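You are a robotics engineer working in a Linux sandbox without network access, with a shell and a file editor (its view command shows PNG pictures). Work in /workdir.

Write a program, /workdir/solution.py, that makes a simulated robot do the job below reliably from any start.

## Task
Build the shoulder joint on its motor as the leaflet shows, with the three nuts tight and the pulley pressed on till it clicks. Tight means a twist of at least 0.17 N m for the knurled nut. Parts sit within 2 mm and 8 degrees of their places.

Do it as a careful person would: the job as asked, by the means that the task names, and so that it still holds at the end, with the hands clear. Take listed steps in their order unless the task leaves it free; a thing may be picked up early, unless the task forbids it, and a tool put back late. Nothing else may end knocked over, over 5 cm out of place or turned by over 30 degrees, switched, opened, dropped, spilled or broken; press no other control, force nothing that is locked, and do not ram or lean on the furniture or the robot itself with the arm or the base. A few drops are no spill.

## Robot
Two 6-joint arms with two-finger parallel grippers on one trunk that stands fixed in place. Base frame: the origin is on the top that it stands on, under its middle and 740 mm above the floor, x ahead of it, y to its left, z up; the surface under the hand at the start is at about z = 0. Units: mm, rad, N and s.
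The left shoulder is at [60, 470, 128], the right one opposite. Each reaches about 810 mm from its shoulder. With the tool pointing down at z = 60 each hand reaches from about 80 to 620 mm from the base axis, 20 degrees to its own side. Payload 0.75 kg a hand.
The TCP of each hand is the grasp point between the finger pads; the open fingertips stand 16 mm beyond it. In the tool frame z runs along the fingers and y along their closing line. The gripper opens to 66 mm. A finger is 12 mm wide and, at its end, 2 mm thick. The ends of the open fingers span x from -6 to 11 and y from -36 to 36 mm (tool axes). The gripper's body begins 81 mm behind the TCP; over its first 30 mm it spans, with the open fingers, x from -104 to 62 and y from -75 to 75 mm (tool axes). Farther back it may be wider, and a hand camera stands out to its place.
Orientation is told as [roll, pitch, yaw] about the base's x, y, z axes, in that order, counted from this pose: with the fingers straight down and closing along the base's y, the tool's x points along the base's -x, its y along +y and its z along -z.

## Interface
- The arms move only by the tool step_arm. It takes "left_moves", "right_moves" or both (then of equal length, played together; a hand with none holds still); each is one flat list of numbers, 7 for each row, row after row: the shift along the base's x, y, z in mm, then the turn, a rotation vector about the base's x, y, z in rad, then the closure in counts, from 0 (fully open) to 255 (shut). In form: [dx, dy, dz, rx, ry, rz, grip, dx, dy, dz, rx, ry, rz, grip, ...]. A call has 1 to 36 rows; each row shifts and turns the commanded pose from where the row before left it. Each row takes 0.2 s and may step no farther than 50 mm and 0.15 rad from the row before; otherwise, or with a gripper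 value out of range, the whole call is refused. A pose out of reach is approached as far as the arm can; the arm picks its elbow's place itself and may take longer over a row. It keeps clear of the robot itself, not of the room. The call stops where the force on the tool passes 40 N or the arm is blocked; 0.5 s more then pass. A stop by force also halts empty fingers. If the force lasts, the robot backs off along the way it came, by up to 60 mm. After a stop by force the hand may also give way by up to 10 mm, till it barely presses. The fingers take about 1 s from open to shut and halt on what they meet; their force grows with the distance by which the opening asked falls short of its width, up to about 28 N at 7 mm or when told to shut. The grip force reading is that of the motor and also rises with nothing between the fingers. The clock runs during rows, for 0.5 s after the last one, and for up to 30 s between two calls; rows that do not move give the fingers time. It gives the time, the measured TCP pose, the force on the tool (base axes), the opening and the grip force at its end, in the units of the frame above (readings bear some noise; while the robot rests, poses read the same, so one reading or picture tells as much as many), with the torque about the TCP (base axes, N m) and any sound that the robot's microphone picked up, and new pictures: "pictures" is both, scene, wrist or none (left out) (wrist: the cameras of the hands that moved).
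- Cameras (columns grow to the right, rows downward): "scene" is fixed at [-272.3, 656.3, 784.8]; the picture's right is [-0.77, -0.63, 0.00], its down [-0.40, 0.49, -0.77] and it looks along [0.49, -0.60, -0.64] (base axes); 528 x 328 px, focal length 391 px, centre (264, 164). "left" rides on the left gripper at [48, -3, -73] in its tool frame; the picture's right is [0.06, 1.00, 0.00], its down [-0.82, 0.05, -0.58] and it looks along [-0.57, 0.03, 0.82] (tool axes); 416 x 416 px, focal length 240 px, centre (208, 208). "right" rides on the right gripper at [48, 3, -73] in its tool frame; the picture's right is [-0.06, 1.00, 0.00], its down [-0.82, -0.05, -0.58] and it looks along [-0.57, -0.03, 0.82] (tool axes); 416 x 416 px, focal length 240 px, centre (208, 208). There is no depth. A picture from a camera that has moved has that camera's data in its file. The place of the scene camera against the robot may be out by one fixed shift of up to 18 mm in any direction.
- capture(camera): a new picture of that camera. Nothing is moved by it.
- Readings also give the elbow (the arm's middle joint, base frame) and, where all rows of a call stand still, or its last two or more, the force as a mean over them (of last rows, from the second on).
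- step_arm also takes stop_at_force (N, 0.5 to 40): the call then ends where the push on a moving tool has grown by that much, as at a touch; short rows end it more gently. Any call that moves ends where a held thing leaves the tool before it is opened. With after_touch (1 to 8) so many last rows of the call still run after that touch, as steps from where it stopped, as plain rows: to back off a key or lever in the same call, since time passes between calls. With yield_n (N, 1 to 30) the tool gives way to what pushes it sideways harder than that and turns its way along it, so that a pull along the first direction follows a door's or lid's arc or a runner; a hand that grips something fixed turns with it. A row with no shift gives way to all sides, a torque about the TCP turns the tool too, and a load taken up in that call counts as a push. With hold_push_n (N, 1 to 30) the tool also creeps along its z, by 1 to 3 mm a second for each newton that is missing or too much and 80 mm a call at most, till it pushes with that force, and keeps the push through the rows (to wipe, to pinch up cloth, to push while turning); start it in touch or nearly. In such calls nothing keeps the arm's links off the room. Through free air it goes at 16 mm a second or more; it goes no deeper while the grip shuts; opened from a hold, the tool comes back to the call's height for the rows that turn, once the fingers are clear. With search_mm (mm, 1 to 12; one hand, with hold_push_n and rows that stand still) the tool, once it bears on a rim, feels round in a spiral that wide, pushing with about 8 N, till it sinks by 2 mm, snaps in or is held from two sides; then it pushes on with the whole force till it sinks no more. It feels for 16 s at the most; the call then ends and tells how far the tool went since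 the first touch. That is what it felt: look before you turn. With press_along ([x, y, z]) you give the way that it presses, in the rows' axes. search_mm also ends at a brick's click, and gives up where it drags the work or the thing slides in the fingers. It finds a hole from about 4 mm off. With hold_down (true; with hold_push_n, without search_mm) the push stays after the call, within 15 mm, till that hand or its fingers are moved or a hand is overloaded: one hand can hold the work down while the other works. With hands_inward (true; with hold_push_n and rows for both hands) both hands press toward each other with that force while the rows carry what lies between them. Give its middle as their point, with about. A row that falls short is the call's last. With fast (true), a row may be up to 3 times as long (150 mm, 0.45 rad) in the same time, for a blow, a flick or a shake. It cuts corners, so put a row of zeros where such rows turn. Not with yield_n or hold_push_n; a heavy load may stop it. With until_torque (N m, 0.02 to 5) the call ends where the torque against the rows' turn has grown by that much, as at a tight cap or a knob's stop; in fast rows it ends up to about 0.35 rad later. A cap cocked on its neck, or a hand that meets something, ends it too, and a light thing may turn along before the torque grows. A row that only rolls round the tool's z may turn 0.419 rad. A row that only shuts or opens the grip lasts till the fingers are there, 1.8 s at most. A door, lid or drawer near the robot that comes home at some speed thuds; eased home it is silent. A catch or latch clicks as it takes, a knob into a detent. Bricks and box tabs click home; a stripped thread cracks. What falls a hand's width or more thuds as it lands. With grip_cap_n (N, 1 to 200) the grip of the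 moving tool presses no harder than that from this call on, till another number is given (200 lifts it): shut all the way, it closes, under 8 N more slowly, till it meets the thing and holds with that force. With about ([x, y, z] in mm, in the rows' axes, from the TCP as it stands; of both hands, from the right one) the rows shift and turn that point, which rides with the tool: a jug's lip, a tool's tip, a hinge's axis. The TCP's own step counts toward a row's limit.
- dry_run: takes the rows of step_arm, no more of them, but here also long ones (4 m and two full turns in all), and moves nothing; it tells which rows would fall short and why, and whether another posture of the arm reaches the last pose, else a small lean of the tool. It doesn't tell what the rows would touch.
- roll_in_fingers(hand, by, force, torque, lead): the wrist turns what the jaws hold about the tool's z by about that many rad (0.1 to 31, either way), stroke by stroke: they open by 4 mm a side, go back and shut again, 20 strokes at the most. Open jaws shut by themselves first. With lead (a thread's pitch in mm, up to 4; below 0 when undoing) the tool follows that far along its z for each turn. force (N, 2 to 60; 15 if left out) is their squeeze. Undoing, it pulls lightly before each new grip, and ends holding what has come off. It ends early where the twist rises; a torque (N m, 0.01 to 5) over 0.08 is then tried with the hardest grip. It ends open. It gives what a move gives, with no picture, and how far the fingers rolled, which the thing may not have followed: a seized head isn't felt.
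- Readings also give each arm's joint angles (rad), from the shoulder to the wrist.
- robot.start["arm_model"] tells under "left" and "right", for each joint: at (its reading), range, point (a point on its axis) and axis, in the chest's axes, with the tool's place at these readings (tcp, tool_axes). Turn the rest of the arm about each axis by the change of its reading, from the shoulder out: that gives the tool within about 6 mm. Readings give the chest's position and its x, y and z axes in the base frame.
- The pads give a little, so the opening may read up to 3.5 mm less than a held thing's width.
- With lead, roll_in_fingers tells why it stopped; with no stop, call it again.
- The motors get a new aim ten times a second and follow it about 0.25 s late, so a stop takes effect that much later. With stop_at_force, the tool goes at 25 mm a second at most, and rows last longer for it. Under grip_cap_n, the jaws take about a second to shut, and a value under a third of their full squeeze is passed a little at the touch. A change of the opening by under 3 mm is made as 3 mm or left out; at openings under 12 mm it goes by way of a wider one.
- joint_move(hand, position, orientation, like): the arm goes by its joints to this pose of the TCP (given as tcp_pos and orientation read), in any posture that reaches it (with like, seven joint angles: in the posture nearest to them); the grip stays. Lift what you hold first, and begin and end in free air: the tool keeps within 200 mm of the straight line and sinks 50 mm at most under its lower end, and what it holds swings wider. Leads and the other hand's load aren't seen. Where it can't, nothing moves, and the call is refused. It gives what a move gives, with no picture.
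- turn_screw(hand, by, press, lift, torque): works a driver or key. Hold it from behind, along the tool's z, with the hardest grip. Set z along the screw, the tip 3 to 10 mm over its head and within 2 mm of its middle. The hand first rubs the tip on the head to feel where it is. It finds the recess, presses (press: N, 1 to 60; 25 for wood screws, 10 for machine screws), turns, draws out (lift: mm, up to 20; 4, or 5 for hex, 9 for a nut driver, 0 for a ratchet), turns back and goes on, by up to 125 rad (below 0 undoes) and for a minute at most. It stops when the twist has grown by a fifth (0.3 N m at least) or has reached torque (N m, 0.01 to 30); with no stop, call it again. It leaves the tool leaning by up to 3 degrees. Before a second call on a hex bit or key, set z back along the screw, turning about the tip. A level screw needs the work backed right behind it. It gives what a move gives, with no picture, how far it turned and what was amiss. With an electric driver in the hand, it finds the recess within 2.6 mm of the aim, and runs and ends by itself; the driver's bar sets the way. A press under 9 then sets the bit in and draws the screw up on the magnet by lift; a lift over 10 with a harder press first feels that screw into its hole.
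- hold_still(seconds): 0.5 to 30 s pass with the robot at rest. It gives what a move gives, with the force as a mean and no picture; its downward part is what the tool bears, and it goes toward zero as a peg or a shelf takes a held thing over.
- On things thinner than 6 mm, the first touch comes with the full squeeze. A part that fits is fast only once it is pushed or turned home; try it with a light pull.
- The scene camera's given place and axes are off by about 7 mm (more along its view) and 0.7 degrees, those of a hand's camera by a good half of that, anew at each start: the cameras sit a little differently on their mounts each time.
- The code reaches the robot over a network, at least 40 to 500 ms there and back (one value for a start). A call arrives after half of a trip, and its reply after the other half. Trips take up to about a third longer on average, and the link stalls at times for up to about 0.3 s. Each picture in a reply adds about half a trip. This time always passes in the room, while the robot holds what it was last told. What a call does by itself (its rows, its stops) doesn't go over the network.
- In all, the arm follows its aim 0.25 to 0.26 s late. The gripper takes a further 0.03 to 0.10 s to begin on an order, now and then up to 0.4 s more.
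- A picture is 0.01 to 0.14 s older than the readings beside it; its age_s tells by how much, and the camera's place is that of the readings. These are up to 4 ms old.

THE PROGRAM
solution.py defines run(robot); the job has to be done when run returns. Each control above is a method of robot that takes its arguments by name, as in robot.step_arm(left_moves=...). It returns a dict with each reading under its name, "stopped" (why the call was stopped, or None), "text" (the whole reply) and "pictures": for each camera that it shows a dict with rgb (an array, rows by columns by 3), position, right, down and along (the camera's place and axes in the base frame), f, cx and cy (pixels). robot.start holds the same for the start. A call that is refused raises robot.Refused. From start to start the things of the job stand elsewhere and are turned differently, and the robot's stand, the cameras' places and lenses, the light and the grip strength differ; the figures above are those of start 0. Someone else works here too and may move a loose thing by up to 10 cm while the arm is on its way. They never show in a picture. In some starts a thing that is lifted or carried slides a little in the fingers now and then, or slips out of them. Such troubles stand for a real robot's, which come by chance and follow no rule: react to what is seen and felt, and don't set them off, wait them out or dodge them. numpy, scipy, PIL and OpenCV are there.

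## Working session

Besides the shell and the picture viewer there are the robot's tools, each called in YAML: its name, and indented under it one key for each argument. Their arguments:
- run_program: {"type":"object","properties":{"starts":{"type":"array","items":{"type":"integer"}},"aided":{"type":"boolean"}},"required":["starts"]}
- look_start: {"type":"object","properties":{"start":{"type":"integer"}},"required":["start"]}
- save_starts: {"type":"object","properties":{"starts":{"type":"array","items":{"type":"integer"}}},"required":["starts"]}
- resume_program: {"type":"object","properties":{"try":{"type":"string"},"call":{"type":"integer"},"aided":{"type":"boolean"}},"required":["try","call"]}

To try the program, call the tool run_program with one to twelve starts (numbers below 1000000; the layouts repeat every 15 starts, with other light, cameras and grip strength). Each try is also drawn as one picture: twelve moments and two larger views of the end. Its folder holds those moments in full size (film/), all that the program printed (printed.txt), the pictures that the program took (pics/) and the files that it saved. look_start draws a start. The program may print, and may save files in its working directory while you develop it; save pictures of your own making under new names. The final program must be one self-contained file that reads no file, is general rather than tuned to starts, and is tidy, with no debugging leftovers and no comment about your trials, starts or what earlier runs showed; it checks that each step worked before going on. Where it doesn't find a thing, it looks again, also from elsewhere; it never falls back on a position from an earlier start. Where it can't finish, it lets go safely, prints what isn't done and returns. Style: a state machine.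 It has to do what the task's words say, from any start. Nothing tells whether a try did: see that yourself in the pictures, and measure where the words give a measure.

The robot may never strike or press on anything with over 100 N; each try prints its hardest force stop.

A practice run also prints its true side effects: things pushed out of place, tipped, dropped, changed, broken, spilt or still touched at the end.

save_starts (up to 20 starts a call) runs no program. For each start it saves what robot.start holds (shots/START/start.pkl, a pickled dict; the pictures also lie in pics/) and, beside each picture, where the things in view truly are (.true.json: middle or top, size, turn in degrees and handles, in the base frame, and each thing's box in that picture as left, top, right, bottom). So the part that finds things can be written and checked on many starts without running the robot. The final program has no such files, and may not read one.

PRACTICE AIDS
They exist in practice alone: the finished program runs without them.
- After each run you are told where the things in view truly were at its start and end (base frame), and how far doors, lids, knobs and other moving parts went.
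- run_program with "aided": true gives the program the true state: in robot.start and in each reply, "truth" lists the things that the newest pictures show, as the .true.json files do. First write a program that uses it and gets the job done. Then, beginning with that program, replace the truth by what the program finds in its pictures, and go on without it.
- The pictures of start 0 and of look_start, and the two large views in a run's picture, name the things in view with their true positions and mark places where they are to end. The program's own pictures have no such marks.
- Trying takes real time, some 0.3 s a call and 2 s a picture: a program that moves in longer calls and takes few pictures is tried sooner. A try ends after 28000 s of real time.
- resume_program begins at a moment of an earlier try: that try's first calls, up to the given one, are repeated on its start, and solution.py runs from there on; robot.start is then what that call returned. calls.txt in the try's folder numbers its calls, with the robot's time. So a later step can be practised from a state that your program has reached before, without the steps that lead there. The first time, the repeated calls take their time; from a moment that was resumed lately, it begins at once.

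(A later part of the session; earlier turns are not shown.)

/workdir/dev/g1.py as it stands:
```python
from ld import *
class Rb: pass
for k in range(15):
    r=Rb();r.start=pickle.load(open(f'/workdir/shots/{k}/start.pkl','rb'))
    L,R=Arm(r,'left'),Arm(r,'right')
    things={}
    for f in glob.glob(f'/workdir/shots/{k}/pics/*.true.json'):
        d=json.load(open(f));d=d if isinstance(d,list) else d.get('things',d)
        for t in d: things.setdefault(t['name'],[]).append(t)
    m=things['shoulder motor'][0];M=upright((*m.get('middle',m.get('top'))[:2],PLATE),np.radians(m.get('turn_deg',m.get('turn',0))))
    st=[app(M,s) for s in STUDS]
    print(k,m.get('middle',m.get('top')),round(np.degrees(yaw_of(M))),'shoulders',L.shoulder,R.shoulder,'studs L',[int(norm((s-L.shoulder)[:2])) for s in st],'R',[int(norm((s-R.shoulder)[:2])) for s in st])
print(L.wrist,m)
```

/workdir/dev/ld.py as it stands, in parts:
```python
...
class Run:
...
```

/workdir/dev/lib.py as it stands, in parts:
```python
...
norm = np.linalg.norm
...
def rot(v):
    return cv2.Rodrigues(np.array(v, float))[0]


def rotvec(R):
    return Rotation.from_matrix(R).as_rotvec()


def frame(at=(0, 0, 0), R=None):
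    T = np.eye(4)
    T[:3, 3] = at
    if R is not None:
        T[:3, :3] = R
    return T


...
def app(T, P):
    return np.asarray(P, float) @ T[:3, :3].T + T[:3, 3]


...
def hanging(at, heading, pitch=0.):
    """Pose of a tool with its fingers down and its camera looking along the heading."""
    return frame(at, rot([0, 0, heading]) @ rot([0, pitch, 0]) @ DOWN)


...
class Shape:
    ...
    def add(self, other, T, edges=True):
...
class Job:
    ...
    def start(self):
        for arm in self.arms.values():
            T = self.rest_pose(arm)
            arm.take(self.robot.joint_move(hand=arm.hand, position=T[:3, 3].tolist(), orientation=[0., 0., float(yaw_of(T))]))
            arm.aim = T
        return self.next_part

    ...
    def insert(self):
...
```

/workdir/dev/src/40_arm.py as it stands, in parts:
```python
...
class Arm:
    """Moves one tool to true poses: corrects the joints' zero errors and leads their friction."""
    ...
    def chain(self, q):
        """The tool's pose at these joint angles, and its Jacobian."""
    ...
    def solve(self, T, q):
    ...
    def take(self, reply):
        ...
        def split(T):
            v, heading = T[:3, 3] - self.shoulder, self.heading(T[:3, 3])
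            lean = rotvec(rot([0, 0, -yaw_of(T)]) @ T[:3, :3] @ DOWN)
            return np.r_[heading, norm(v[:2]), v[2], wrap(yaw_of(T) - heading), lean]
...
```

```bash
cd /workdir/dev; sed -i "s/m.get('middle',m.get('top'))/m['centre']/g; s/m.get('turn_deg',m.get('turn',0))/m['yaw']/" g1.py; python3 g1.py; python3 - <<'EOF'
import sys;sys.path.insert(0,'/workdir/dev')
from ld import *
R=Run('017')
for l in R.log:
    if l['n'] in(513,): print(l['n'],[(t['name'],t['centre'],t['foot_top_z'],t['tilt'],t['yaw']) for t in l['reply'].get('truth',[]) if 'roller' not in t['name']])
seen={}
for f in glob.glob('/workdir/shots/*/pics/*.true.json'):
    for t in json.load(open(f))['things']: seen.setdefault(t['name'],set()).add((tuple(t['size']),tuple(t['foot_top_z'])))
for k,v in seen.items(): print(k,list(v)[:3])
EOF
```

```text
0 [174.0, -16.0, 43.0] -85 shoulders [ 60. 470. 128.] [  60. -470.  128.] studs L [556, 480, 465] R [413, 513, 482]
1 [175.0, -12.0, 43.0] -65 shoulders [ 60. 470. 128.] [  60. -470.  128.] studs L [552, 459, 480] R [428, 526, 466]
2 [195.0, -22.0, 43.0] -103 shoulders [ 60. 470. 128.] [  60. -470.  128.] studs L [561, 511, 461] R [410, 502, 496]
3 [142.0, 16.0, 43.0] -90 shoulders [ 60. 470. 128.] [  60. -470.  128.] studs L [518, 445, 426] R [435, 531, 515]
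4 [143.0, 10.0, 43.0] -85 shoulders [ 60. 470. 128.] [  60. -470.  128.] studs L [525, 446, 436] R [431, 529, 505]
5 [171.0, 4.0, 43.0] -87 shoulders [ 60. 470. 128.] [  60. -470.  128.] studs L [536, 462, 443] R [431, 530, 503]
6 [179.0, -15.0, 43.0] -76 shoulders [ 60. 470. 128.] [  60. -470.  128.] studs L [557, 472, 473] R [420, 520, 475]
7 [188.0, 17.0, 43.0] -83 shoulders [ 60. 470. 128.] [  60. -470.  128.] studs L [528, 452, 436] R [450, 550, 515]
8 [179.0, 50.0, 43.0] -77 shoulders [ 60. 470. 128.] [  60. -470.  128.] studs L [494, 413, 408] R [481, 582, 540]
9 [200.0, -16.0, 43.0] -70 shoulders [ 60. 470. 128.] [  60. -470.  128.] studs L [563, 475, 483] R [430, 529, 471]
10 [147.0, -1.0, 43.0] -101 shoulders [ 60. 470. 128.] [  60. -470.  128.] studs L [533, 473, 435] R [419, 508, 508]
11 [203.0, 61.0, 43.0] -83 shoulders [ 60. 470. 128.] [  60. -470.  128.] studs L [490, 419, 396] R [496, 596, 560]
12 [218.0, 32.0, 43.0] -74 shoulders [ 60. 470. 128.] [  60. -470.  128.] studs L [523, 443, 436] R [478, 578, 525]
13 [217.0, -7.0, 43.0] -111 shoulders [ 60. 470. 128.] [  60. -470.  128.] studs L [548, 514, 448] R [430, 518, 522]
14 [175.0, -20.0, 43.0] -98 shoulders [ 60. 470. 128.] [  60. -470.  128.] studs L [557, 497, 459] R [406, 501, 490]
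[  -0.14    0.   -199.74] {'name': 'shoulder motor', 'centre': [175.0, -20.0, 43.0], 'size': [136.0, 136.0, 85.0], 'yaw': -98.0, 'tilt': 0, 'foot_top_z': [0.0, 85.0], 'box': [256, 157, 308, 209]}
513 [('shoulder motor', [174.0, -16.0, 43.0], [0.0, 85.0], 0, -85.0), ('spacer sleeve', [66.0, 182.0, 23.0], [8.0, 37.0], 0, -77.0), ('spacer sleeve', [77.0, 134.0, 23.0], [8.0, 37.0], 0, -77.0), ('spacer sleeve', [91.0, 291.0, 23.0], [8.0, 37.0], 0, -77.0), ('nylon washer', [173.0, -16.0, 54.0], [53.0, 56.0], 0, -73.0), ('orange lobed disc', [176.0, -18.0, 48.0], [44.0, 53.0], 0, -155.0), ('blue cam', [173.0, -14.0, 60.0], [56.0, 65.0], 0, -82.0), ('blue lobed disc', [172.0, -13.0, 60.0], [56.0, 65.0], 0, 134.0), ('output hub', [174.0, -16.0, 74.0], [46.0, 102.0], 1, -82.0), ('three-armed cover', [303.0, -194.0, 9.0], [0.0, 17.0], 0, -86.0)]
shoulder motor [((136.0, 136.0, 85.0), (0.0, 85.0))]
brass roller [((13.0, 12.0, 21.0), (8.0, 29.0))]
spacer sleeve [((14.0, 13.0, 29.0), (8.0, 37.0))]
nylon washer [((27.0, 26.0, 3.0), (16.0, 19.0))]
orange cam [((19.0, 19.0, 9.0), (0.0, 9.0))]
orange lobed disc [((58.0, 59.0, 9.0), (0.0, 9.0))]
blue cam [((19.0, 19.0, 9.0), (0.0, 9.0))]
blue lobed disc [((58.0, 59.0, 9.0), (0.0, 9.0))]
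output hub [((46.0, 44.0, 54.0), (0.0, 54.0))]
three-armed cover [((105.0, 118.0, 17.0), (0.0, 17.0))]
knurled nut [((25.0, 25.0, 13.0), (0.0, 13.0))]
```

```bash
cd /workdir/dev; cat > g2.py <<'EOF'
from ld import *
import sys
np.set_printoptions(precision=1,suppress=True,linewidth=220)
class Rb: pass
def series(run,hand,start=0):
    R=Run(run);r=Rb();r.start=pickle.load(open(f'/workdir/shots/{start}/start.pkl','rb'));A=Arm(r,hand)
    st=pickle.load(open(R.dir+'/log.pkl','rb'))['states'];snaps={n:pickle.loads(b)['arms'][hand] for (n,s),b in st.items()}
    n0=min(snaps);aim=snaps[n0]['aim'][1].copy();out=[];q=None
    for l in R.log:
        if l['name']=='step_arm' and hand+'_moves' in l['args']:
            rows=np.array(l['args'][hand+'_moves']).reshape(-1,7)
            for w in rows: aim=frame(aim[:3,3]+w[:3],rot(w[3:6])@aim[:3,:3])
            if l['n'] in snaps: aim=snaps[l['n']]['aim'][1].copy()
            A.take(l['reply']);J=A.chain(A.q)[1];F=np.r_[l['reply'][hand+'_ft_force'],np.array(l['reply'][hand+'_ft_torque'])*1000]
            try: qa=A.solve(aim,A.q)
            except Trouble: continue
            out.append((l['n'],A.q.copy(),qa,J.T@F/1000,A.q-(A.q if q is None else q),abs(rows[:,:6]).sum()>1e-6));q=A.q.copy()
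    return out
if __name__=='__main__':
    for n,q,qa,t,dq,mv in series(sys.argv[1],sys.argv[2]):
        if int(sys.argv[3])<=n<=int(sys.argv[4]): print(n,'dq',np.clip(dq*1e3,-99,99),'aim-q',(qa-q)*1e3,'tau*10',t*10)
EOF
python3 g2.py 017 left 436 463; python3 g2.py 014 left 156 178
```

```text
438 dq [0. 0. 0. 0. 0. 0.] aim-q [ 1.3 -0.7 -7.9  0.3 -1.5  8.1] tau*10 [  1.4 -11.1 -12.2   0.6  -0.2   0.1]
439 dq [-0.5 -0.5  4.6  0.1 -4.1  0.4] aim-q [  1.7  -0.2 -12.5   0.3   2.6   7.6] tau*10 [ 1.1 -6.6 -9.7  1.3 -1.5 -0. ]
440 dq [ -0.5  99.   55.4   0.6 -99.   53. ] aim-q [ 6.3 -5.3 -5.2  3.4  0.  12.7] tau*10 [-2.6 -9.4 -8.4 -2.4  0.3 -0.7]
441 dq [-0.6 -4.2  1.9  3.6  0.1 13. ] aim-q [  1.4 -18.6 -14.8   4.5   5.4  14.3] tau*10 [ 3.6  9.2 -0.6 -0.1 -5.8 -1.3]
442 dq [-1.3 -2.3 -0.4  2.6 -5.3 -2.1] aim-q [  2.1 -17.9 -12.5   3.4   5.9   6.4] tau*10 [  2.    0.4 -18.3   1.2 -10.3   0.2]
443 dq [-0.7 -2.   0.6  3.9  7.4 -2.1] aim-q [  1.5  -6.6 -13.5   1.9   5.8   6.4] tau*10 [-0.9  1.7 -0.1 -0.4 -1.8 -0.2]
444 dq [ 0.1 -0.1 -0.2 -0.   2.3  0.1] aim-q [  1.4  -6.5 -13.2   2.    3.4   6.3] tau*10 [ 2.3 -4.6  1.2  1.6  2.   0.2]
445 dq [ -2.  -99.  -54.7   2.5  99.   -5.8] aim-q [  2.8 -15.5 -26.1  -4.1   8.9  13.2] tau*10 [ 2.8 10.3 10.6  1.3 -0.3 -0.2]
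446 dq [ 99.   99.  -99.  -14.8  99.   99. ] aim-q [  4.6  -4.  -13.3   0.2   2.1   4.1] tau*10 [ -4.2 -16.7 -10.2  -1.6   0.6  -0.9]
447 dq [  0.8  13.3  45.3  -6.1 -59.3   4. ] aim-q [  5.7  -3.9 -17.9   0.5   6.6   7.8] tau*10 [ -2.2 -13.7 -13.   -0.6  -3.   -0.5]
448 dq [ 0.3 -8.1  4.   4.6 -8.1 -0.5] aim-q [  0.7 -28.  -18.6   2.    4.4   4.9] tau*10 [ -1.2  -4.1 -31.5  -0.5 -23.2   0.1]
449 dq [ 0.   5.2  7.1 -1.  -2.9  0.1] aim-q [  1.   -5.2 -21.7  -1.2   2.8   4.3] tau*10 [ 0.9 -0.4 16.6  0.9 13.1 -0.1]
450 dq [ -0.1 -14.2   8.9  -1.6 -15.9   0.2] aim-q [  1.1 -24.1 -23.5   2.8  10.4   4.3] tau*10 [ -2.5   1.1 -25.1  -0.8 -20.8   1. ]
451 dq [-0.3  0.8 11.   4.6 -9.7 -3.3] aim-q [  1.3  -0.7 -25.6  -3.4  10.4   7.8] tau*10 [ 2.4 -4.6  6.9  0.3  7.3  0.2]
452 dq [-0.  -3.2  1.2 -1.2 -3.9  4.2] aim-q [  1.  -31.5 -15.8  -2.5   2.    8.6] tau*10 [ -0.2  -5.7 -32.5   0.3 -23.2  -0.7]
453 dq [-0.5 -1.8  7.1 -0.9 -9.2 -0.4] aim-q [  1.5 -15.6 -21.7  -1.9   9.1   5.3] tau*10 [  1.6  -0.6 -10.7   1.3  -9.1  -0.1]
454 dq [ 0.2 -5.7  1.  -1.5 -2.2  0.5] aim-q [  0.8 -28.7 -15.6   2.3   3.9   4.4] tau*10 [ -2.5  -2.5 -32.5   0.2 -24.4   0.6]
455 dq [-0.1 -1.8 13.3  1.9 -7.8  0.4] aim-q [  1.1   1.  -27.9   1.9  10.4   4.5] tau*10 [ -3.7 -17.5 -14.1  -1.8  -2.4   0.2]
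456 dq [  0.4   7.4   4.7  -0.4 -14.1   0.3] aim-q [  0.6  -1.8 -19.3   2.4   6.4   7.9] tau*10 [  0.6 -12.7  -7.   -0.    1.1   0.4]
457 dq [ 0.7  1.8  2.7 -3.9 -7.9  6.5] aim-q [  0.3   3.6 -17.3   2.5   5.4   2.8] tau*10 [ -2.2 -23.9  -6.4  -1.5   6.4  -1.1]
458 dq [-0.3  3.1  4.  -0.2 -8.1 -0.4] aim-q [  1.3  -1.1 -18.6   1.1  10.2   4.3] tau*10 [ -1.2 -17.4 -17.4  -0.2  -5.2  -0.7]
459 dq [  0.1   5.4   7.7   0.  -13.1  -0. ] aim-q [  0.9   1.8 -22.3   1.9  15.4   3.8] tau*10 [ -2.4 -18.9 -13.6  -0.2  -1.4  -0.2]
460 dq [ 0.2  0.   0.3  0.  -0.3  0.2] aim-q [  0.8 -16.3 -14.9   0.6   6.3   4.7] tau*10 [  2.9  -7.5 -19.8   1.1 -11.8  -0.2]
461 dq [ 0.4 -0.7  1.5 -2.5 -2.3  2. ] aim-q [  0.4 -15.6 -16.4   3.1   8.7   2.7] tau*10 [ 0.9 -2.5 -7.   0.5 -3.9 -0.5]
462 dq [ -0.3 -39.6 -77.7   0.1  99.   -1.7] aim-q [  1.3 -26.  -35.8   0.5   9.4   4.1] tau*10 [-2.5 17.1  6.6 -1.6 -3.7 -0.3]
463 dq [ 0.3  0.4 -1.   0.5  2.5  0.3] aim-q [  1.  -26.4 -34.8   0.1   6.8   3.8] tau*10 [-2.9 -3.  -7.6 -1.9 -4.   0.6]
156 dq [ -3.6 -99.  -81.7   2.2  99.   -3.3] aim-q [  5.2  -9.1 -21.1  -3.    4.    7. ] tau*10 [-0.2  8.8 12.1  0.2 -1.9 -0.1]
157 dq [-99.   99.  -99.   -1.9  99.   99. ] aim-q [-2.9 -5.7 -8.8  0.   2.2  4.3] tau*10 [ -0.2 -13.   -9.1  -0.5   0.2  -0.6]
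158 dq [  0.   10.9  23.2   1.  -32.2  -0.8] aim-q [ -3.8  -5.3 -12.2   2.3   3.7   6.8] tau*10 [ -0.  -10.8  -9.1  -0.6  -1.2  -0.3]
159 dq [-0.3  0.4  0.4 -6.7 -7.7  1.1] aim-q [  1.  -19.  -13.3   2.2   3.8   2.3] tau*10 [-2.1  6.7  2.  -0.3 -1.8 -0.6]
160 dq [-0.1 -6.4  2.1  4.6  2.2 -1. ] aim-q [  0.8 -26.2 -15.    1.    6.8   4.4] tau*10 [ -0.6   1.9 -24.6  -0.3 -19.6   0.5]
161 dq [ 0.1  1.1  3.6  0.2 -9.2  1.9] aim-q [  0.7  -3.4 -16.6  -1.1   8.9   1.5] tau*10 [ -0.1 -12.7 -13.4   0.7  -3.7   0.4]
162 dq [ 0.5  0.4  0.5 -0.1  3.6  0.5] aim-q [  0.2 -17.2 -13.4  -1.7   6.4   2.9] tau*10 [ 3.1 -2.6 -9.1  1.5 -6.7 -0. ]
163 dq [-0.5 -0.2 -0.1 -2.8 -0.7 -1.9] aim-q [  1.2 -16.6 -12.9  -0.6   2.5   5.3] tau*10 [ 2.7 -1.5 -3.2  1.6 -0.9 -0.2]
164 dq [0. 0. 0. 0. 0. 0.] aim-q [  0.7 -16.8 -12.9   2.7   2.2   3.4] tau*10 [-1.3  6.8  7.3 -0.   2.3 -0.4]
165 dq [-0.  -0.1 -0.2 -0.   0.3  0. ] aim-q [  0.7 -16.7 -12.7   3.2   1.5   3.4] tau*10 [-3.4  4.4  3.1 -1.2  0.  -0.2]
166 dq [ 0.5  0.2  0.4  1.  -3.2  0.2] aim-q [  0.3 -17.  -13.3   2.6   4.4   3.2] tau*10 [ 0.5 -4.1 -5.8 -0.6 -1.8 -0.1]
167 dq [-0.5  0.1 -0.7 -0.2  7.3 -0.4] aim-q [  1.2 -16.9 -12.3  -0.9   1.1   3.8] tau*10 [ 0.6  5.4 11.7  0.5  5.5  0.4]
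168 dq [-0.   0.9 -1.9  0.9  0.5 -0.2] aim-q [  0.7 -17.7 -11.1  -0.   -3.1   3.6] tau*10 [-1.8  9.2 12.3 -1.9  5.7 -0. ]
169 dq [0. 0. 0. 0. 0. 0.] aim-q [  0.7 -16.8 -12.9  -1.   -2.7   3.4] tau*10 [-2.2 -5.9  0.7 -1.2  3.9  0.3]
170 dq [ 0.4 -0.9  1.5 -0.8 -2.4  0.6] aim-q [  0.3 -15.9 -14.4  -0.4  -1.4   2.9] tau*10 [ 1.4 -0.5  5.5  0.4  5.4  0.5]
171 dq [ 0.4 13.2  1.3 -1.5 -6.1  0.4] aim-q [  0.4  -4.7 -14.2   2.4   7.5   3. ] tau*10 [-3.7 -3.6 12.  -2.3 11.3  0. ]
172 dq [ -1.5  12.5   7.2   3.3 -17.8  -0.6] aim-q [-3.3 -9.5 -4.   4.1 -1.1  6.3] tau*10 [ 4.8 -8.6 -3.5  1.3  2.2 -0.3]
173 dq [  0.3   7.   16.   -0.2 -24.    1.9] aim-q [-3.4 -8.1 -5.9  4.   0.3  4.1] tau*10 [  0.5 -14.7 -11.4  -1.   -1.   -0.6]
174 dq [ 0.7  0.4  5.9 -0.9 -8.1 -0.1] aim-q [-4.3 -3.4 -4.1  5.2 -4.2  3.6] tau*10 [  0.7 -43.8 -40.   -0.5  -9.4  -0.9]
175 dq [-0.5  0.  -0.   1.9 -0.8 -1. ] aim-q [  1.2 -17.  -12.9  -1.    2.3   4.4] tau*10 [ 2.  -3.3 -5.9  0.4 -2.3  0.1]
176 dq [ 0.6 -0.  -0.  -4.6 -0.1  1.8] aim-q [  0.6 -17.  -12.9   3.6   2.4   2.5] tau*10 [-3.6  5.6  5.9 -1.   1.8 -0.3]
177 dq [ -0.5 -35.7 -86.8   0.6  99.   -1.8] aim-q [  1.2 -33.5 -19.    0.3   1.9   5.3] tau*10 [ 0.7 14.8  7.9  0.6 -2.  -0.6]
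178 dq [ 0.4  0.8 -1.6  1.3  3.5  0.2] aim-q [  0.8 -34.3 -17.3  -1.   -1.5   5.1] tau*10 [-0.9  1.3  3.3 -0.7  2.2  0.5]
```

```bash
cd /workdir/dev; cat > g3.py <<'EOF'
from g2 import *
def resid(run,hand,lo,hi,start=0):
    out=[]
    for n,q,qa,t,dq,mv in series(run,hand,start):
        if lo<=n<=hi and mv: out.append((n,(qa-q)*1e3,dq*1e3))
    return out
for hand,parts in(('left',[('014',0,230),('016',330,436),('017',436,999)]),('right',[('014',0,230),('016',230,330),('017',436,999)])):
    D=sum([resid(r,hand,a,b) for r,a,b in parts],[])
    print(hand,len(D))
    for i in range(0,len(D),20):
        B=D[i:i+20];s=''
        for j in(0,2,3,4,5):
            up=[e[j] for n,e,d in B if d[j]>2];dn=[e[j] for n,e,d in B if d[j]<-2]
            s+=' | j%d %6.1f %6.1f'%(j,np.median(up) if up else np.nan,np.median(dn) if dn else np.nan)
        print(B[0][0],s)
EOF
python3 g3.py; grep -n "step_arm" /workdir/runs/017_start0/calls.txt | sed -n '5,8p' | cut -c1-400
```

```text
left 293
9  | j0   -4.3   -5.0 | j2   -0.7    3.1 | j3   -1.6    0.4 | j4   -5.9   -6.4 | j5    3.9    0.7
32  | j0    4.5   -0.2 | j2   -2.8   -8.9 | j3    1.6   -2.2 | j4   -1.2   -4.1 | j5    2.2    5.1
56  | j0    6.6    0.7 | j2   -3.6  -13.2 | j3    1.8   -0.1 | j4    1.2   -1.8 | j5    6.6   -1.6
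82  | j0    6.1   -1.1 | j2   -5.0  -14.6 | j3    1.1   -0.6 | j4    3.2   -0.8 | j5    5.8    3.8
107  | j0    5.9   -2.5 | j2   -4.5  -20.6 | j3    1.6    0.0 | j4    2.5    0.2 | j5    3.0    2.1
131  | j0    3.0   -0.2 | j2   -3.5  -18.2 | j3    0.2    1.0 | j4    0.6   -1.0 | j5    1.4    5.2
157  | j0    nan   -2.9 | j2   -9.1  -13.9 | j3    2.6    0.8 | j4    2.2    3.7 | j5    4.3    nan
180  | j0    4.3   -1.1 | j2  -15.8  -14.1 | j3    nan    1.7 | j4    3.8    5.3 | j5    1.2    2.6
202  | j0    nan   -4.0 | j2   -3.5  -17.5 | j3    4.0    2.3 | j4    7.3    3.6 | j5    4.7   -1.4
351  | j0    nan    1.8 | j2  -13.3  -18.6 | j3    0.7    0.7 | j4   15.6    5.9 | j5   -0.9    3.0
371  | j0    5.4    2.6 | j2  -17.0  -30.0 | j3    3.2   -1.3 | j4   14.3    6.5 | j5    6.7    0.8
391  | j0   -3.1   -5.1 | j2  -17.8  -23.4 | j3    2.2   -1.9 | j4   11.7    8.4 | j5    nan   -1.3
411  | j0    3.7    2.5 | j2  -16.9  -10.1 | j3    5.0   -1.5 | j4   20.2    4.0 | j5    6.1    1.8
431  | j0    4.6    nan | j2  -20.5  -26.1 | j3    2.0    0.4 | j4    8.9    6.4 | j5    8.6    6.4
457  | j0    1.4   -4.2 | j2  -16.6  -31.7 | j3    1.3    0.4 | j4    7.0    8.7 | j5    2.8    1.5
right 150
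214  | j0  -88.5   -5.0 | j2   -5.7  -28.8 | j3   -0.4   -0.2 | j4    3.1    3.9 | j5    3.2   -1.5
237  | j0   -4.0   -4.6 | j2  -12.9  -11.2 | j3    4.9   -2.6 | j4    3.2    2.8 | j5   -0.6   -0.7
257  | j0   -0.0   -9.8 | j2  -11.4  -26.6 | j3    7.8   -2.5 | j4    4.3   -0.3 | j5    1.1   -5.2
277  | j0   -4.0    nan | j2  -15.9  -24.9 | j3   -1.4    0.3 | j4    5.7    3.5 | j5    3.1    nan
297  | j0    2.5   -8.0 | j2  -17.2  -26.7 | j3    0.9   -0.1 | j4   10.1    3.2 | j5    0.5   -3.2
317  | j0   -6.2    nan | j2  -17.2  -23.4 | j3    4.7   -3.0 | j4    9.0    1.1 | j5   -0.3   -2.9
477  | j0  -10.7  -10.7 | j2  -19.3  -15.2 | j3    1.0   -1.0 | j4    0.5   -0.7 | j5   -7.5   -6.4
503  | j0    nan   -2.5 | j2  -15.2  -22.8 | j3   -2.4   -3.0 | j4   -0.2   -3.6 | j5    4.4   -3.2
7:7 9.4 s step_arm
8:8 10.2 s step_arm
9:9 14.3 s step_arm
10:10 17.5 s step_arm
```

```bash
cd /workdir/dev; cat > g4.py <<'EOF'
from ld import *
np.set_printoptions(precision=1,suppress=True,linewidth=220)
class Rb: pass
r=Rb();r.start=pickle.load(open('/workdir/shots/0/start.pkl','rb'))
def chain(parts):
    L=[]
    for run,a,b in parts: L+=[l for l in Run(run).log if a<l['n']<=b]
    return L
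L=chain([('014',0,230),('016',230,436),('017',436,999)])
def seq(w): 
    R=np.eye(3)
    for v in w: R=rot(v)@R
    return R
H={'seq':seq,'round3':lambda w:seq(np.round(w,3)),'sum':lambda w:rot(w.sum(0)),'euler':lambda w:seq([Rotation.from_euler('xyz',v).as_rotvec() for v in w])}
for hand in('left','right'):
  for name,f in H.items():
    A=Arm(r,hand);q=A.q;D=[]
    for l in L:
        if l['name']=='joint_move' and l['args']['hand']==hand: aim=hanging(l['args']['position'],l['args']['orientation'][2])
        if l['name']=='step_arm' and hand+'_moves' in l['args']:
            rows=np.array(l['args'][hand+'_moves']).reshape(-1,7);aim=frame(aim[:3,3]+rows[:,:3].sum(0),f(rows[:,3:6])@aim[:3,:3])
            A.take(l['reply'])
            try: qa=A.solve(aim,A.q)
            except Trouble: continue
            if abs(rows[:,:6]).sum()>1e-6: D.append((l['n'],rotvec(aim[:3,:3]@A.reading[:3,:3].T)*1e3,aim[:3,3]-A.reading[:3,3]))
            q=A.q
    print(hand,name,*[np.median([d[1] for d in D[i:i+30]],0) for i in range(0,len(D),30)])
  print('pos',*[np.median([d[2] for d in D[i:i+30]],0) for i in range(0,len(D),30)])
EOF
python3 g4.py
```

```text
left seq [-25.1  -5.5  -1.4] [-22.4  -2.9  -0.3] [-25.5  -8.6  -0.6] [-17.2  -3.8   0.1] [-26.5  -3.1   2.9] [-22.   -4.4   1.8] [-19.   -3.6   1.5] [-19.6  -4.4   2.2] [-21.8  -6.8   3.5] [-19.2  -3.5   3.7]
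left round3 [-22.9  -3.8   1.5] [-16.2   4.6   4.9] [-11.7  -0.2   2. ] [-10.    9.8   0.8] [-19.4  13.4   5.2] [-13.4  17.    2.3] [-10.4  15.8   6. ] [-5.9 13.6  8.3] [-6.  17.5  8.1] [-4.9 24.7  4. ]
left sum [-51.1 -13.2 -12.9] [-48.1 -10.8 -12.5] [-49.   -4.  -12.5] [-41.3  -1.7 -11.8] [-47.3 -14.8  -9.4] [-44.9 -11.9 -10.3] [-41.4 -15.2 -11.3] [-42.1 -15.9 -12.7] [-42.8 -21.3  -8.7] [-43.9 -18.7  -8.9]
left euler [-23.3   1.9  -2.6] [-22.5   7.5  -2.1] [-19.    0.9  -3.1] [-16.    7.   -3.1] [-27.1   7.4  -0.5] [-21.7   6.9  -2. ] [-18.4   8.2  -4.4] [-19.1   7.4  -5. ] [-21.9   4.7  -7.6] [-18.5   7.1 -11.8]
pos [-0.1 -2.6  9.4] [-0.4 -2.5  7.1] [ 0.2 -2.7 13.3] [-0.1 -2.5  6.6] [ 0.5 -3.  11.6] [ 0.5 -2.9 10.1] [ 0.5 -2.6  9.5] [ 0.8 -3.4  7.3] [ 0.7 -3.   8.1] [ 0.4 -4.4  7.8]
right seq [23.2 -6.  -0.9] [25.8 -6.  -1. ] [21.6 -5.1 -2.2] [19.4 -5.4 -1.7] [22.6 -5.4 -2.7] [  8.6 -14.   -6.9]
right round3 [28.3 -8.4  2.7] [31.6 -8.3  3.6] [ 26.8 -11.2   5. ] [ 27.2 -13.    8.5] [30.3 -9.3  6.2] [ 17.3 -26.6  -1.2]
right sum [ 31.3 -14.6 -12.8] [ 32.1 -16.5 -13.2] [ 27.8 -15.5 -14. ] [ 25.2 -15.6 -13.3] [ 14.2 -28.7 -13.9] [-19.5 -27.4 -18.4]
right euler [ 34.4 -11.7  -1.9] [ 39.7 -13.2  -0.7] [ 35.6 -12.    0.1] [ 33.4 -13.6   2.3] [30.8 -2.2  1.1] [ 22.8 -17.2  -3.7]
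pos [1.6 3.  8.7] [ 1.7  3.8 11.7] [1.9 3.4 8.7] [1.8 3.6 7.1] [3.1 3.3 6.2] [1.9 0.3 4.1]
```

```bash
cd /workdir/dev; cat >> g4.py <<'EOF'
print()
for hand in('left','right'):
    rows=np.vstack([np.array(l['args'][hand+'_moves']).reshape(-1,7) for l in L if l['name']=='step_arm' and hand+'_moves' in l['args']]);print(hand,len(rows))
    for d in(1,2):
        e=np.cumsum(np.round(rows[:,:3],d)-rows[:,:3],0);print(d,*e[::len(e)//9])
    for d in(4,):
        e=np.cumsum(np.round(rows[:,3:6],d)-rows[:,3:6],0)*1e3;print(d,*e[::len(e)//9])
    for th in (1e-3,3e-4):
        e=np.cumsum(-rows[:,3:6]*(norm(rows[:,3:6],axis=1)<th)[:,None],0)*1e3;print('dead',th,*e[::len(e)//9])
EOF
python3 g4.py | tail -12; python3 - <<'EOF'
import sys;sys.path.insert(0,'/workdir/dev')
from ld import *
R=Run('017');print(R.log[3]['reply']['text']);print(R.log[3]['reply'].keys())
EOF
```

```text
left 1664
1 [0. 0. 0.] [ 0.1 -0.1  0.4] [0.4 0.  0.2] [ 0.2  0.5 -0.3] [ 0.2  0.3 -0.4] [-0.1  0.5 -0.8] [-0.4  0.4 -1.5] [-0.2  1.3 -1.7] [ 0.1  1.9 -1.7] [-0.   2.7 -1.7]
2 [0. 0. 0.] [ 0.  0. -0.] [-0.  0. -0.] [-0.   0.  -0.1] [-0.   0.  -0.1] [-0.1  0.  -0.1] [-0.1  0.  -0. ] [-0.2 -0.  -0. ] [-0.2  0.  -0. ] [-0.2  0.1 -0. ]
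4 [0. 0. 0.] [ 0.7 -0.5  0.2] [ 0.7 -0.4 -0.1] [ 1.  -0.4 -0.4] [ 1.5 -0.7 -0.4] [ 1.9 -1.  -0.1] [ 2.  -1.   0.1] [ 2.6 -0.1 -0.2] [ 2.6  0.1 -1.8] [ 3.1  0.5 -1.7]
dead 0.001 [-0. -0. -0.] [-1.   0.4 -2.3] [-0.7 -0.7 -0.4] [1.6 0.9 1.4] [2.6 0.2 1.9] [6.7 1.5 0.1] [ 7.6 -0.4 -0.7] [-3.6 -3.7  0.4] [-10.1  -5.2   0.3] [-9.7 -3.7 -1.4]
dead 0.0003 [-0. -0. -0.] [-0.1  0.1 -0.2] [-0.1 -0.   0.2] [0.4 0.2 0.4] [0.3 0.4 0.5] [0.7 0.6 0.4] [0.8 0.4 0.7] [0.8 0.4 0.8] [0.8 0.5 0.8] [0.8 0.5 0.3]
right 969
1 [0. 0. 0.] [-0.4 -0.4  0.1] [-0.6 -0.3  0.2] [-1.4 -1.   0.3] [-1.5 -1.  -0. ] [-1.8 -1.2 -0.3] [-2.  -1.1 -0.3] [-1.9 -1.5  0.1] [-2.4 -1.4  0.5] [-2.3 -1.4  0.5]
2 [0. 0. 0.] [0. 0. 0.] [0.1 0.1 0. ] [ 0.1  0.1 -0. ] [0.1 0.  0. ] [ 0.1 -0.   0.1] [ 0.2 -0.1  0.1] [ 0.1 -0.1  0.1] [ 0.2 -0.1  0.1] [ 0.2 -0.1  0. ]
4 [0. 0. 0.] [-0.3  0.  -0.1] [-0.1 -0.4 -0.2] [ 0.2 -0.3  0.1] [ 0.2 -0.4  0.2] [ 0.  -0.1  0.5] [ 0.  -0.3  1.2] [-0.3 -0.2  1.2] [-0.3 -0.4  1.3] [-0.1 -0.6  1. ]
dead 0.001 [-0. -0. -0.] [0. 0. 0.] [0.1 0.7 2.1] [ 3.6 -1.7  1.7] [ 8.1 -3.8  0.5] [14.1 -5.4  0.1] [14.6 -6.4 -1.9] [15.6 -6.  -0.6] [14.3 -5.8 -1.2] [13.8 -6.2 -0.8]
dead 0.0003 [-0. -0. -0.] [0. 0. 0.] [0.  0.1 0.2] [0.  0.1 0.2] [0.  0.1 0.2] [-0.  -0.1 -0.3] [-0.  -0.1 -0.5] [-0.  -0.1 -0.3] [-0.1  0.  -0.3] [ 0.   0.  -0.2]
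t: 756.8
left_tcp_pos: [194.4, 222.7, 16.9]
left_orientation: [-0.012, 0.049, -1.07]
left_ft_force: [1.3, 0.1, 3.5]
left_ft_torque: [0.1, 0.03, -0.07]
left_finger_gap: 27.9
left_gripper_force: 0.1
left_joint angles: [1.065, 0.052, 0.0, 2.285, 0.014, 0.855, -0.016]
left_elbow: [95.9, 403.9, 425.1]
right_tcp_pos: [248.2, -294.7, 223.8]
right_orientation: [0.035, -0.035, 0.728]
right_ft_force: [0.4, -0.2, -0.7]
right_ft_torque: [-0.01, -0.02, -0.02]
right_finger_gap: 66.0
right_gripper_force: 0.1
right_joint angles: [0.723, -0.36, 0.0, 1.953, 0.035, 1.515, -0.009]
right_elbow: [23.1, -503.1, 430.1]
left joints allow a turn about the tool's z of: [2.967, -2.967]
chest position: [0.3, -0.2, 128.0]
chest axes: [[1.0, 0.0, 0.0], [0.0, 1.0, 0.0], [0.0, 0.0, 1.0]]
dict_keys(['stopped', 'text', 't', 'left_tcp_pos', 'left_orientation', 'left_ft_force', 'left_ft_torque', 'left_finger_gap', 'left_gripper_force', 'left_joint angles', 'left_elbow', 'right_tcp_pos', 'right_orientation', 'right_ft_force', 'right_ft_torque', 'right_finger_gap', 'right_gripper_force', 'right_joint angles', 'right_elbow', "left joints allow a turn about the tool's z of", 'chest position', 'chest axes', 'truth'])
```

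```bash
cd /workdir/dev; cat > g5.py <<'EOF'
exec(open('g4.py').read().split("def seq")[0])
for hand in('left','right'):
  for name,dp,dr in(('none',9,9),('p1',1,9),('p1r4',1,4),('p1r3',1,3)):
    A=Arm(r,hand);q=A.q;D=[]
    for l in L:
        if l['name']=='joint_move' and l['args']['hand']==hand: aim=hanging(l['args']['position'],l['args']['orientation'][2])
        if l['name']=='step_arm' and hand+'_moves' in l['args']:
            rows=np.array(l['args'][hand+'_moves']).reshape(-1,7)
            for w in rows: aim=frame(aim[:3,3]+np.round(w[:3],dp),rot(np.round(w[3:6],dr))@aim[:3,:3])
            A.take(l['reply'])
            try: qa=A.solve(aim,A.q)
            except Trouble: continue
            if abs(rows[:,:6]).sum()>1e-6: D.append((l['n'],(qa-A.q)*1e3,(A.q-q)*1e3))
            q=A.q
    print(hand,name)
    for j,f in((0,4.5),(2,7),(3,2),(4,2.5)):
        print('  j',j,np.array([np.median([e[j]-f*np.sign(d[j]) for n,e,d in D[i:i+30] if abs(d[j])>2] or [np.nan]) for i in range(0,len(D),30)]))
EOF
python3 g5.py
```

```text
left none
  j 0 [ 0.9  2.5  2.9  2.8  0.7 -0.6  6.2  0.2  2.9 -1.9]
  j 2 [ -8.7 -10.  -12.  -10.7 -12.9 -16.3 -22.8 -23.4 -22.8 -25.9]
  j 3 [ 0.1 -0.1  0.4  0.3  2.1  2.5  1.6  0.1  1.4  1.5]
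  j 4 [-2.4  0.6  1.9  1.4  3.5  6.3 11.3  9.9  7.9  8.4]
left p1
  j 0 [ 0.4  1.5  2.2  1.9  1.   0.2  6.4 -0.6  0.5 -3.4]
  j 2 [-10.9 -10.   -9.6  -8.8  -9.4  -9.7 -14.3 -10.7  -8.1  -9.1]
  j 3 [-0.  -0.1  0.4  0.2  2.1  2.6  1.6  0.   1.5  1.4]
  j 4 [-0.6  0.8 -0.1 -0.4  0.4  1.   3.5  1.5 -0.2 -1.7]
left p1r4
  j 0 [ 0.6  1.6  2.6  2.4  1.4  0.6  6.5 -0.7  0.3 -3.5]
  j 2 [-11.  -10.8 -10.5 -10.4 -10.4 -11.9 -17.1 -14.2 -10.9 -12. ]
  j 3 [-0.3 -0.5 -0.5 -0.5  2.2  2.   1.3  0.4  1.7  1.6]
  j 4 [0.  1.8 0.5 0.9 2.3 3.5 7.  5.3 3.1 1.9]
left p1r3
  j 0 [ -0.1  -1.2  -4.5  -5.8  -8.1  -9.8  -0.5  -5.8  -9.3 -15.6]
  j 2 [-12.  -19.2 -24.5 -18.1 -18.4 -24.4 -31.5 -33.2 -36.9 -38.7]
  j 3 [ 1.5  7.   0.6 12.8 18.7 21.1 18.8 15.2 18.6 25.9]
  j 4 [ 2.5 12.7 17.7 14.1 12.7 21.2 24.3 27.2 32.9 34.6]
right none
  j 0 [-0.9 -8.3 -6.  -7.5 -6.4  2.9]
  j 2 [-11.4 -18.4 -20.4 -20.  -18.6 -15.6]
  j 3 [-0.6  1.9  0.3  1.  -0.3 -1. ]
  j 4 [ 1.   2.3  5.7  5.7  0.5 -4.7]
right p1
  j 0 [-0.4 -6.1 -3.  -3.1  1.   4.7]
  j 2 [ -9.1 -11.7 -12.5 -10.9 -10.4  -9.8]
  j 3 [-0.7  1.8 -0.   0.9 -0.6 -1.1]
  j 4 [ 0.4  0.9  2.1  1.3 -1.2 -1.6]
right p1r4
  j 0 [ 0.  -6.  -3.  -2.9  1.4  5.5]
  j 2 [ -9.6 -12.3 -13.  -11.5 -11.1 -10.4]
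  j 3 [-1.1  1.6 -0.2  0.8 -1.7 -2.1]
  j 4 [ 1.1  1.5  2.9  2.4 -0.3 -0.8]
right p1r3
  j 0 [-0.  -6.  -1.  -3.   4.5  6. ]
  j 2 [-6.4 -4.6 -5.4 -3.8 -2.1 -1.1]
  j 3 [-0.8  1.9 -5.2 -6.1 -6.6 -2.7]
  j 4 [ -6.2  -8.1  -7.4 -12.5 -12.4 -15.5]
```

```bash
cd /workdir/dev; cat > g6.py <<'EOF'
exec(open('g4.py').read().split("def seq")[0])
free=set()
for run,a,b in [('014',0,230),('016',230,436),('017',436,999)]:
    st='';last=0
    for line in open(Run(run).dir+'/trace.txt'):
        w=line.split()
        if not w or not w[0].isdigit(): continue
        n=int(w[0])
        if w[1] in('hover','trial','take','refit','motor','stock','SURVEY') and a<n<=b: free|=set(range(last+1,n+1))-({n} if w[1]=='take' else set())
        last=n
free-=set(range(345,432))
for hand in('left','right'):
    A=Arm(r,hand);q=A.q;D=[]
    for l in L:
        if l['name']=='joint_move' and l['args']['hand']==hand: aim=hanging(l['args']['position'],l['args']['orientation'][2])
        if l['name']=='step_arm' and hand+'_moves' in l['args']:
            rows=np.array(l['args'][hand+'_moves']).reshape(-1,7);hist=[]
            A.take(l['reply'])
            for w in rows: aim=frame(aim[:3,3]+np.round(w[:3],1),rot(w[3:6])@aim[:3,:3]);hist.append(aim)
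            try: qa=A.solve(aim,A.q);qb=A.solve(hist[max(0,len(hist)-4)],A.q)
            except Trouble: continue
            reach=norm((app(A.chain(A.q)[0],A.wrist)-A.shoulder)[:2])
            if abs(rows[:,:6]).sum()>1e-6 and l['n'] in free: D.append((l['n'],(qa-A.q)*1e3,(A.q-q)*1e3,len(rows),reach,(qa-qb)*1e3))
            q=A.q
    print(hand,len(D))
    for j in range(6):
        for sg in(1,-1):
            for small in(1,0):
                S=[(e[j],re) for n,e,d,k,re,la in D if (k<=3)==small and (d[j] if small else la[j])*sg>(1.5 if small else 1) and abs(e[j])<45]
                if len(S)>4:
                    S=np.array(S);print(' j',j,'+-'[sg<0],'nudge' if small else 'move ',len(S),'mean %.1f sd %.1f reach %.0f'%(S[:,0].mean(),S[:,0].std(),S[:,1].mean()), np.polyfit(S[:,1]/100-4,S[:,0],1) if j in(1,2) else '')
EOF
python3 g6.py
```

```text
left 124
 j 0 - move  5 mean -3.6 sd 3.7 reach 335 
 j 1 + nudge 9 mean -8.7 sd 1.8 reach 507 [ 0.1 -8.8]
 j 1 + move  25 mean -5.0 sd 3.1 reach 338 [-2.9 -6.8]
 j 1 - nudge 21 mean -26.3 sd 9.0 reach 461 [ -6.1 -22.6]
 j 1 - move  5 mean -23.4 sd 5.2 reach 343 [ -5.7 -26.7]
 j 2 + nudge 26 mean -9.6 sd 3.5 reach 490 [-1.3 -8.4]
 j 2 + move  25 mean -1.1 sd 3.1 reach 309 [-0.9 -1.9]
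 j 2 - nudge 5 mean -5.6 sd 2.2 reach 491 [-1.3 -4.4]
 j 2 - move  5 mean -17.8 sd 2.4 reach 490 [  4.  -21.3]
 j 3 + nudge 23 mean 1.7 sd 1.9 reach 452 
 j 3 - nudge 15 mean 0.3 sd 2.3 reach 485 
 j 4 + nudge 17 mean -0.4 sd 3.4 reach 461 
 j 4 + move  6 mean 2.5 sd 1.4 reach 407 
 j 4 - nudge 37 mean -0.8 sd 3.8 reach 486 
 j 4 - move  23 mean -3.3 sd 3.5 reach 314 
 j 5 + nudge 8 mean 2.1 sd 4.1 reach 419 
 j 5 - nudge 8 mean 1.7 sd 3.1 reach 429 
 j 5 - move  5 mean -6.0 sd 6.2 reach 354 
right 64
 j 0 + move  6 mean 4.8 sd 1.6 reach 378 
 j 0 - move  5 mean -4.8 sd 1.4 reach 434 
 j 1 + nudge 11 mean -9.6 sd 6.0 reach 449 [ 23.7 -21.2]
 j 1 + move  11 mean -4.7 sd 3.3 reach 370 [-2.4 -5.4]
 j 1 - nudge 7 mean -28.5 sd 3.4 reach 453 [ 15.4 -36.6]
 j 1 - move  5 mean -23.7 sd 7.4 reach 366 [ -9.1 -26.8]
 j 2 + nudge 8 mean -8.7 sd 1.8 reach 452 [ 2.4 -9.9]
 j 2 + move  12 mean -1.9 sd 2.6 reach 335 [-1.2 -2.7]
 j 2 - move  5 mean -19.1 sd 4.1 reach 465 [  4.8 -22.2]
 j 3 + nudge 17 mean -0.3 sd 2.5 reach 451 
 j 3 + move  5 mean 3.3 sd 2.6 reach 450 
 j 3 - nudge 18 mean -1.3 sd 2.8 reach 418 
 j 4 + nudge 8 mean -0.2 sd 1.5 reach 422 
 j 4 + move  6 mean 4.4 sd 2.4 reach 425 
 j 4 - nudge 19 mean 0.9 sd 3.3 reach 446 
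 j 4 - move  12 mean -3.0 sd 2.7 reach 354 
 j 5 + nudge 5 mean 0.7 sd 2.3 reach 404 
 j 5 - move  6 mean -2.9 sd 4.8 reach 422 
```

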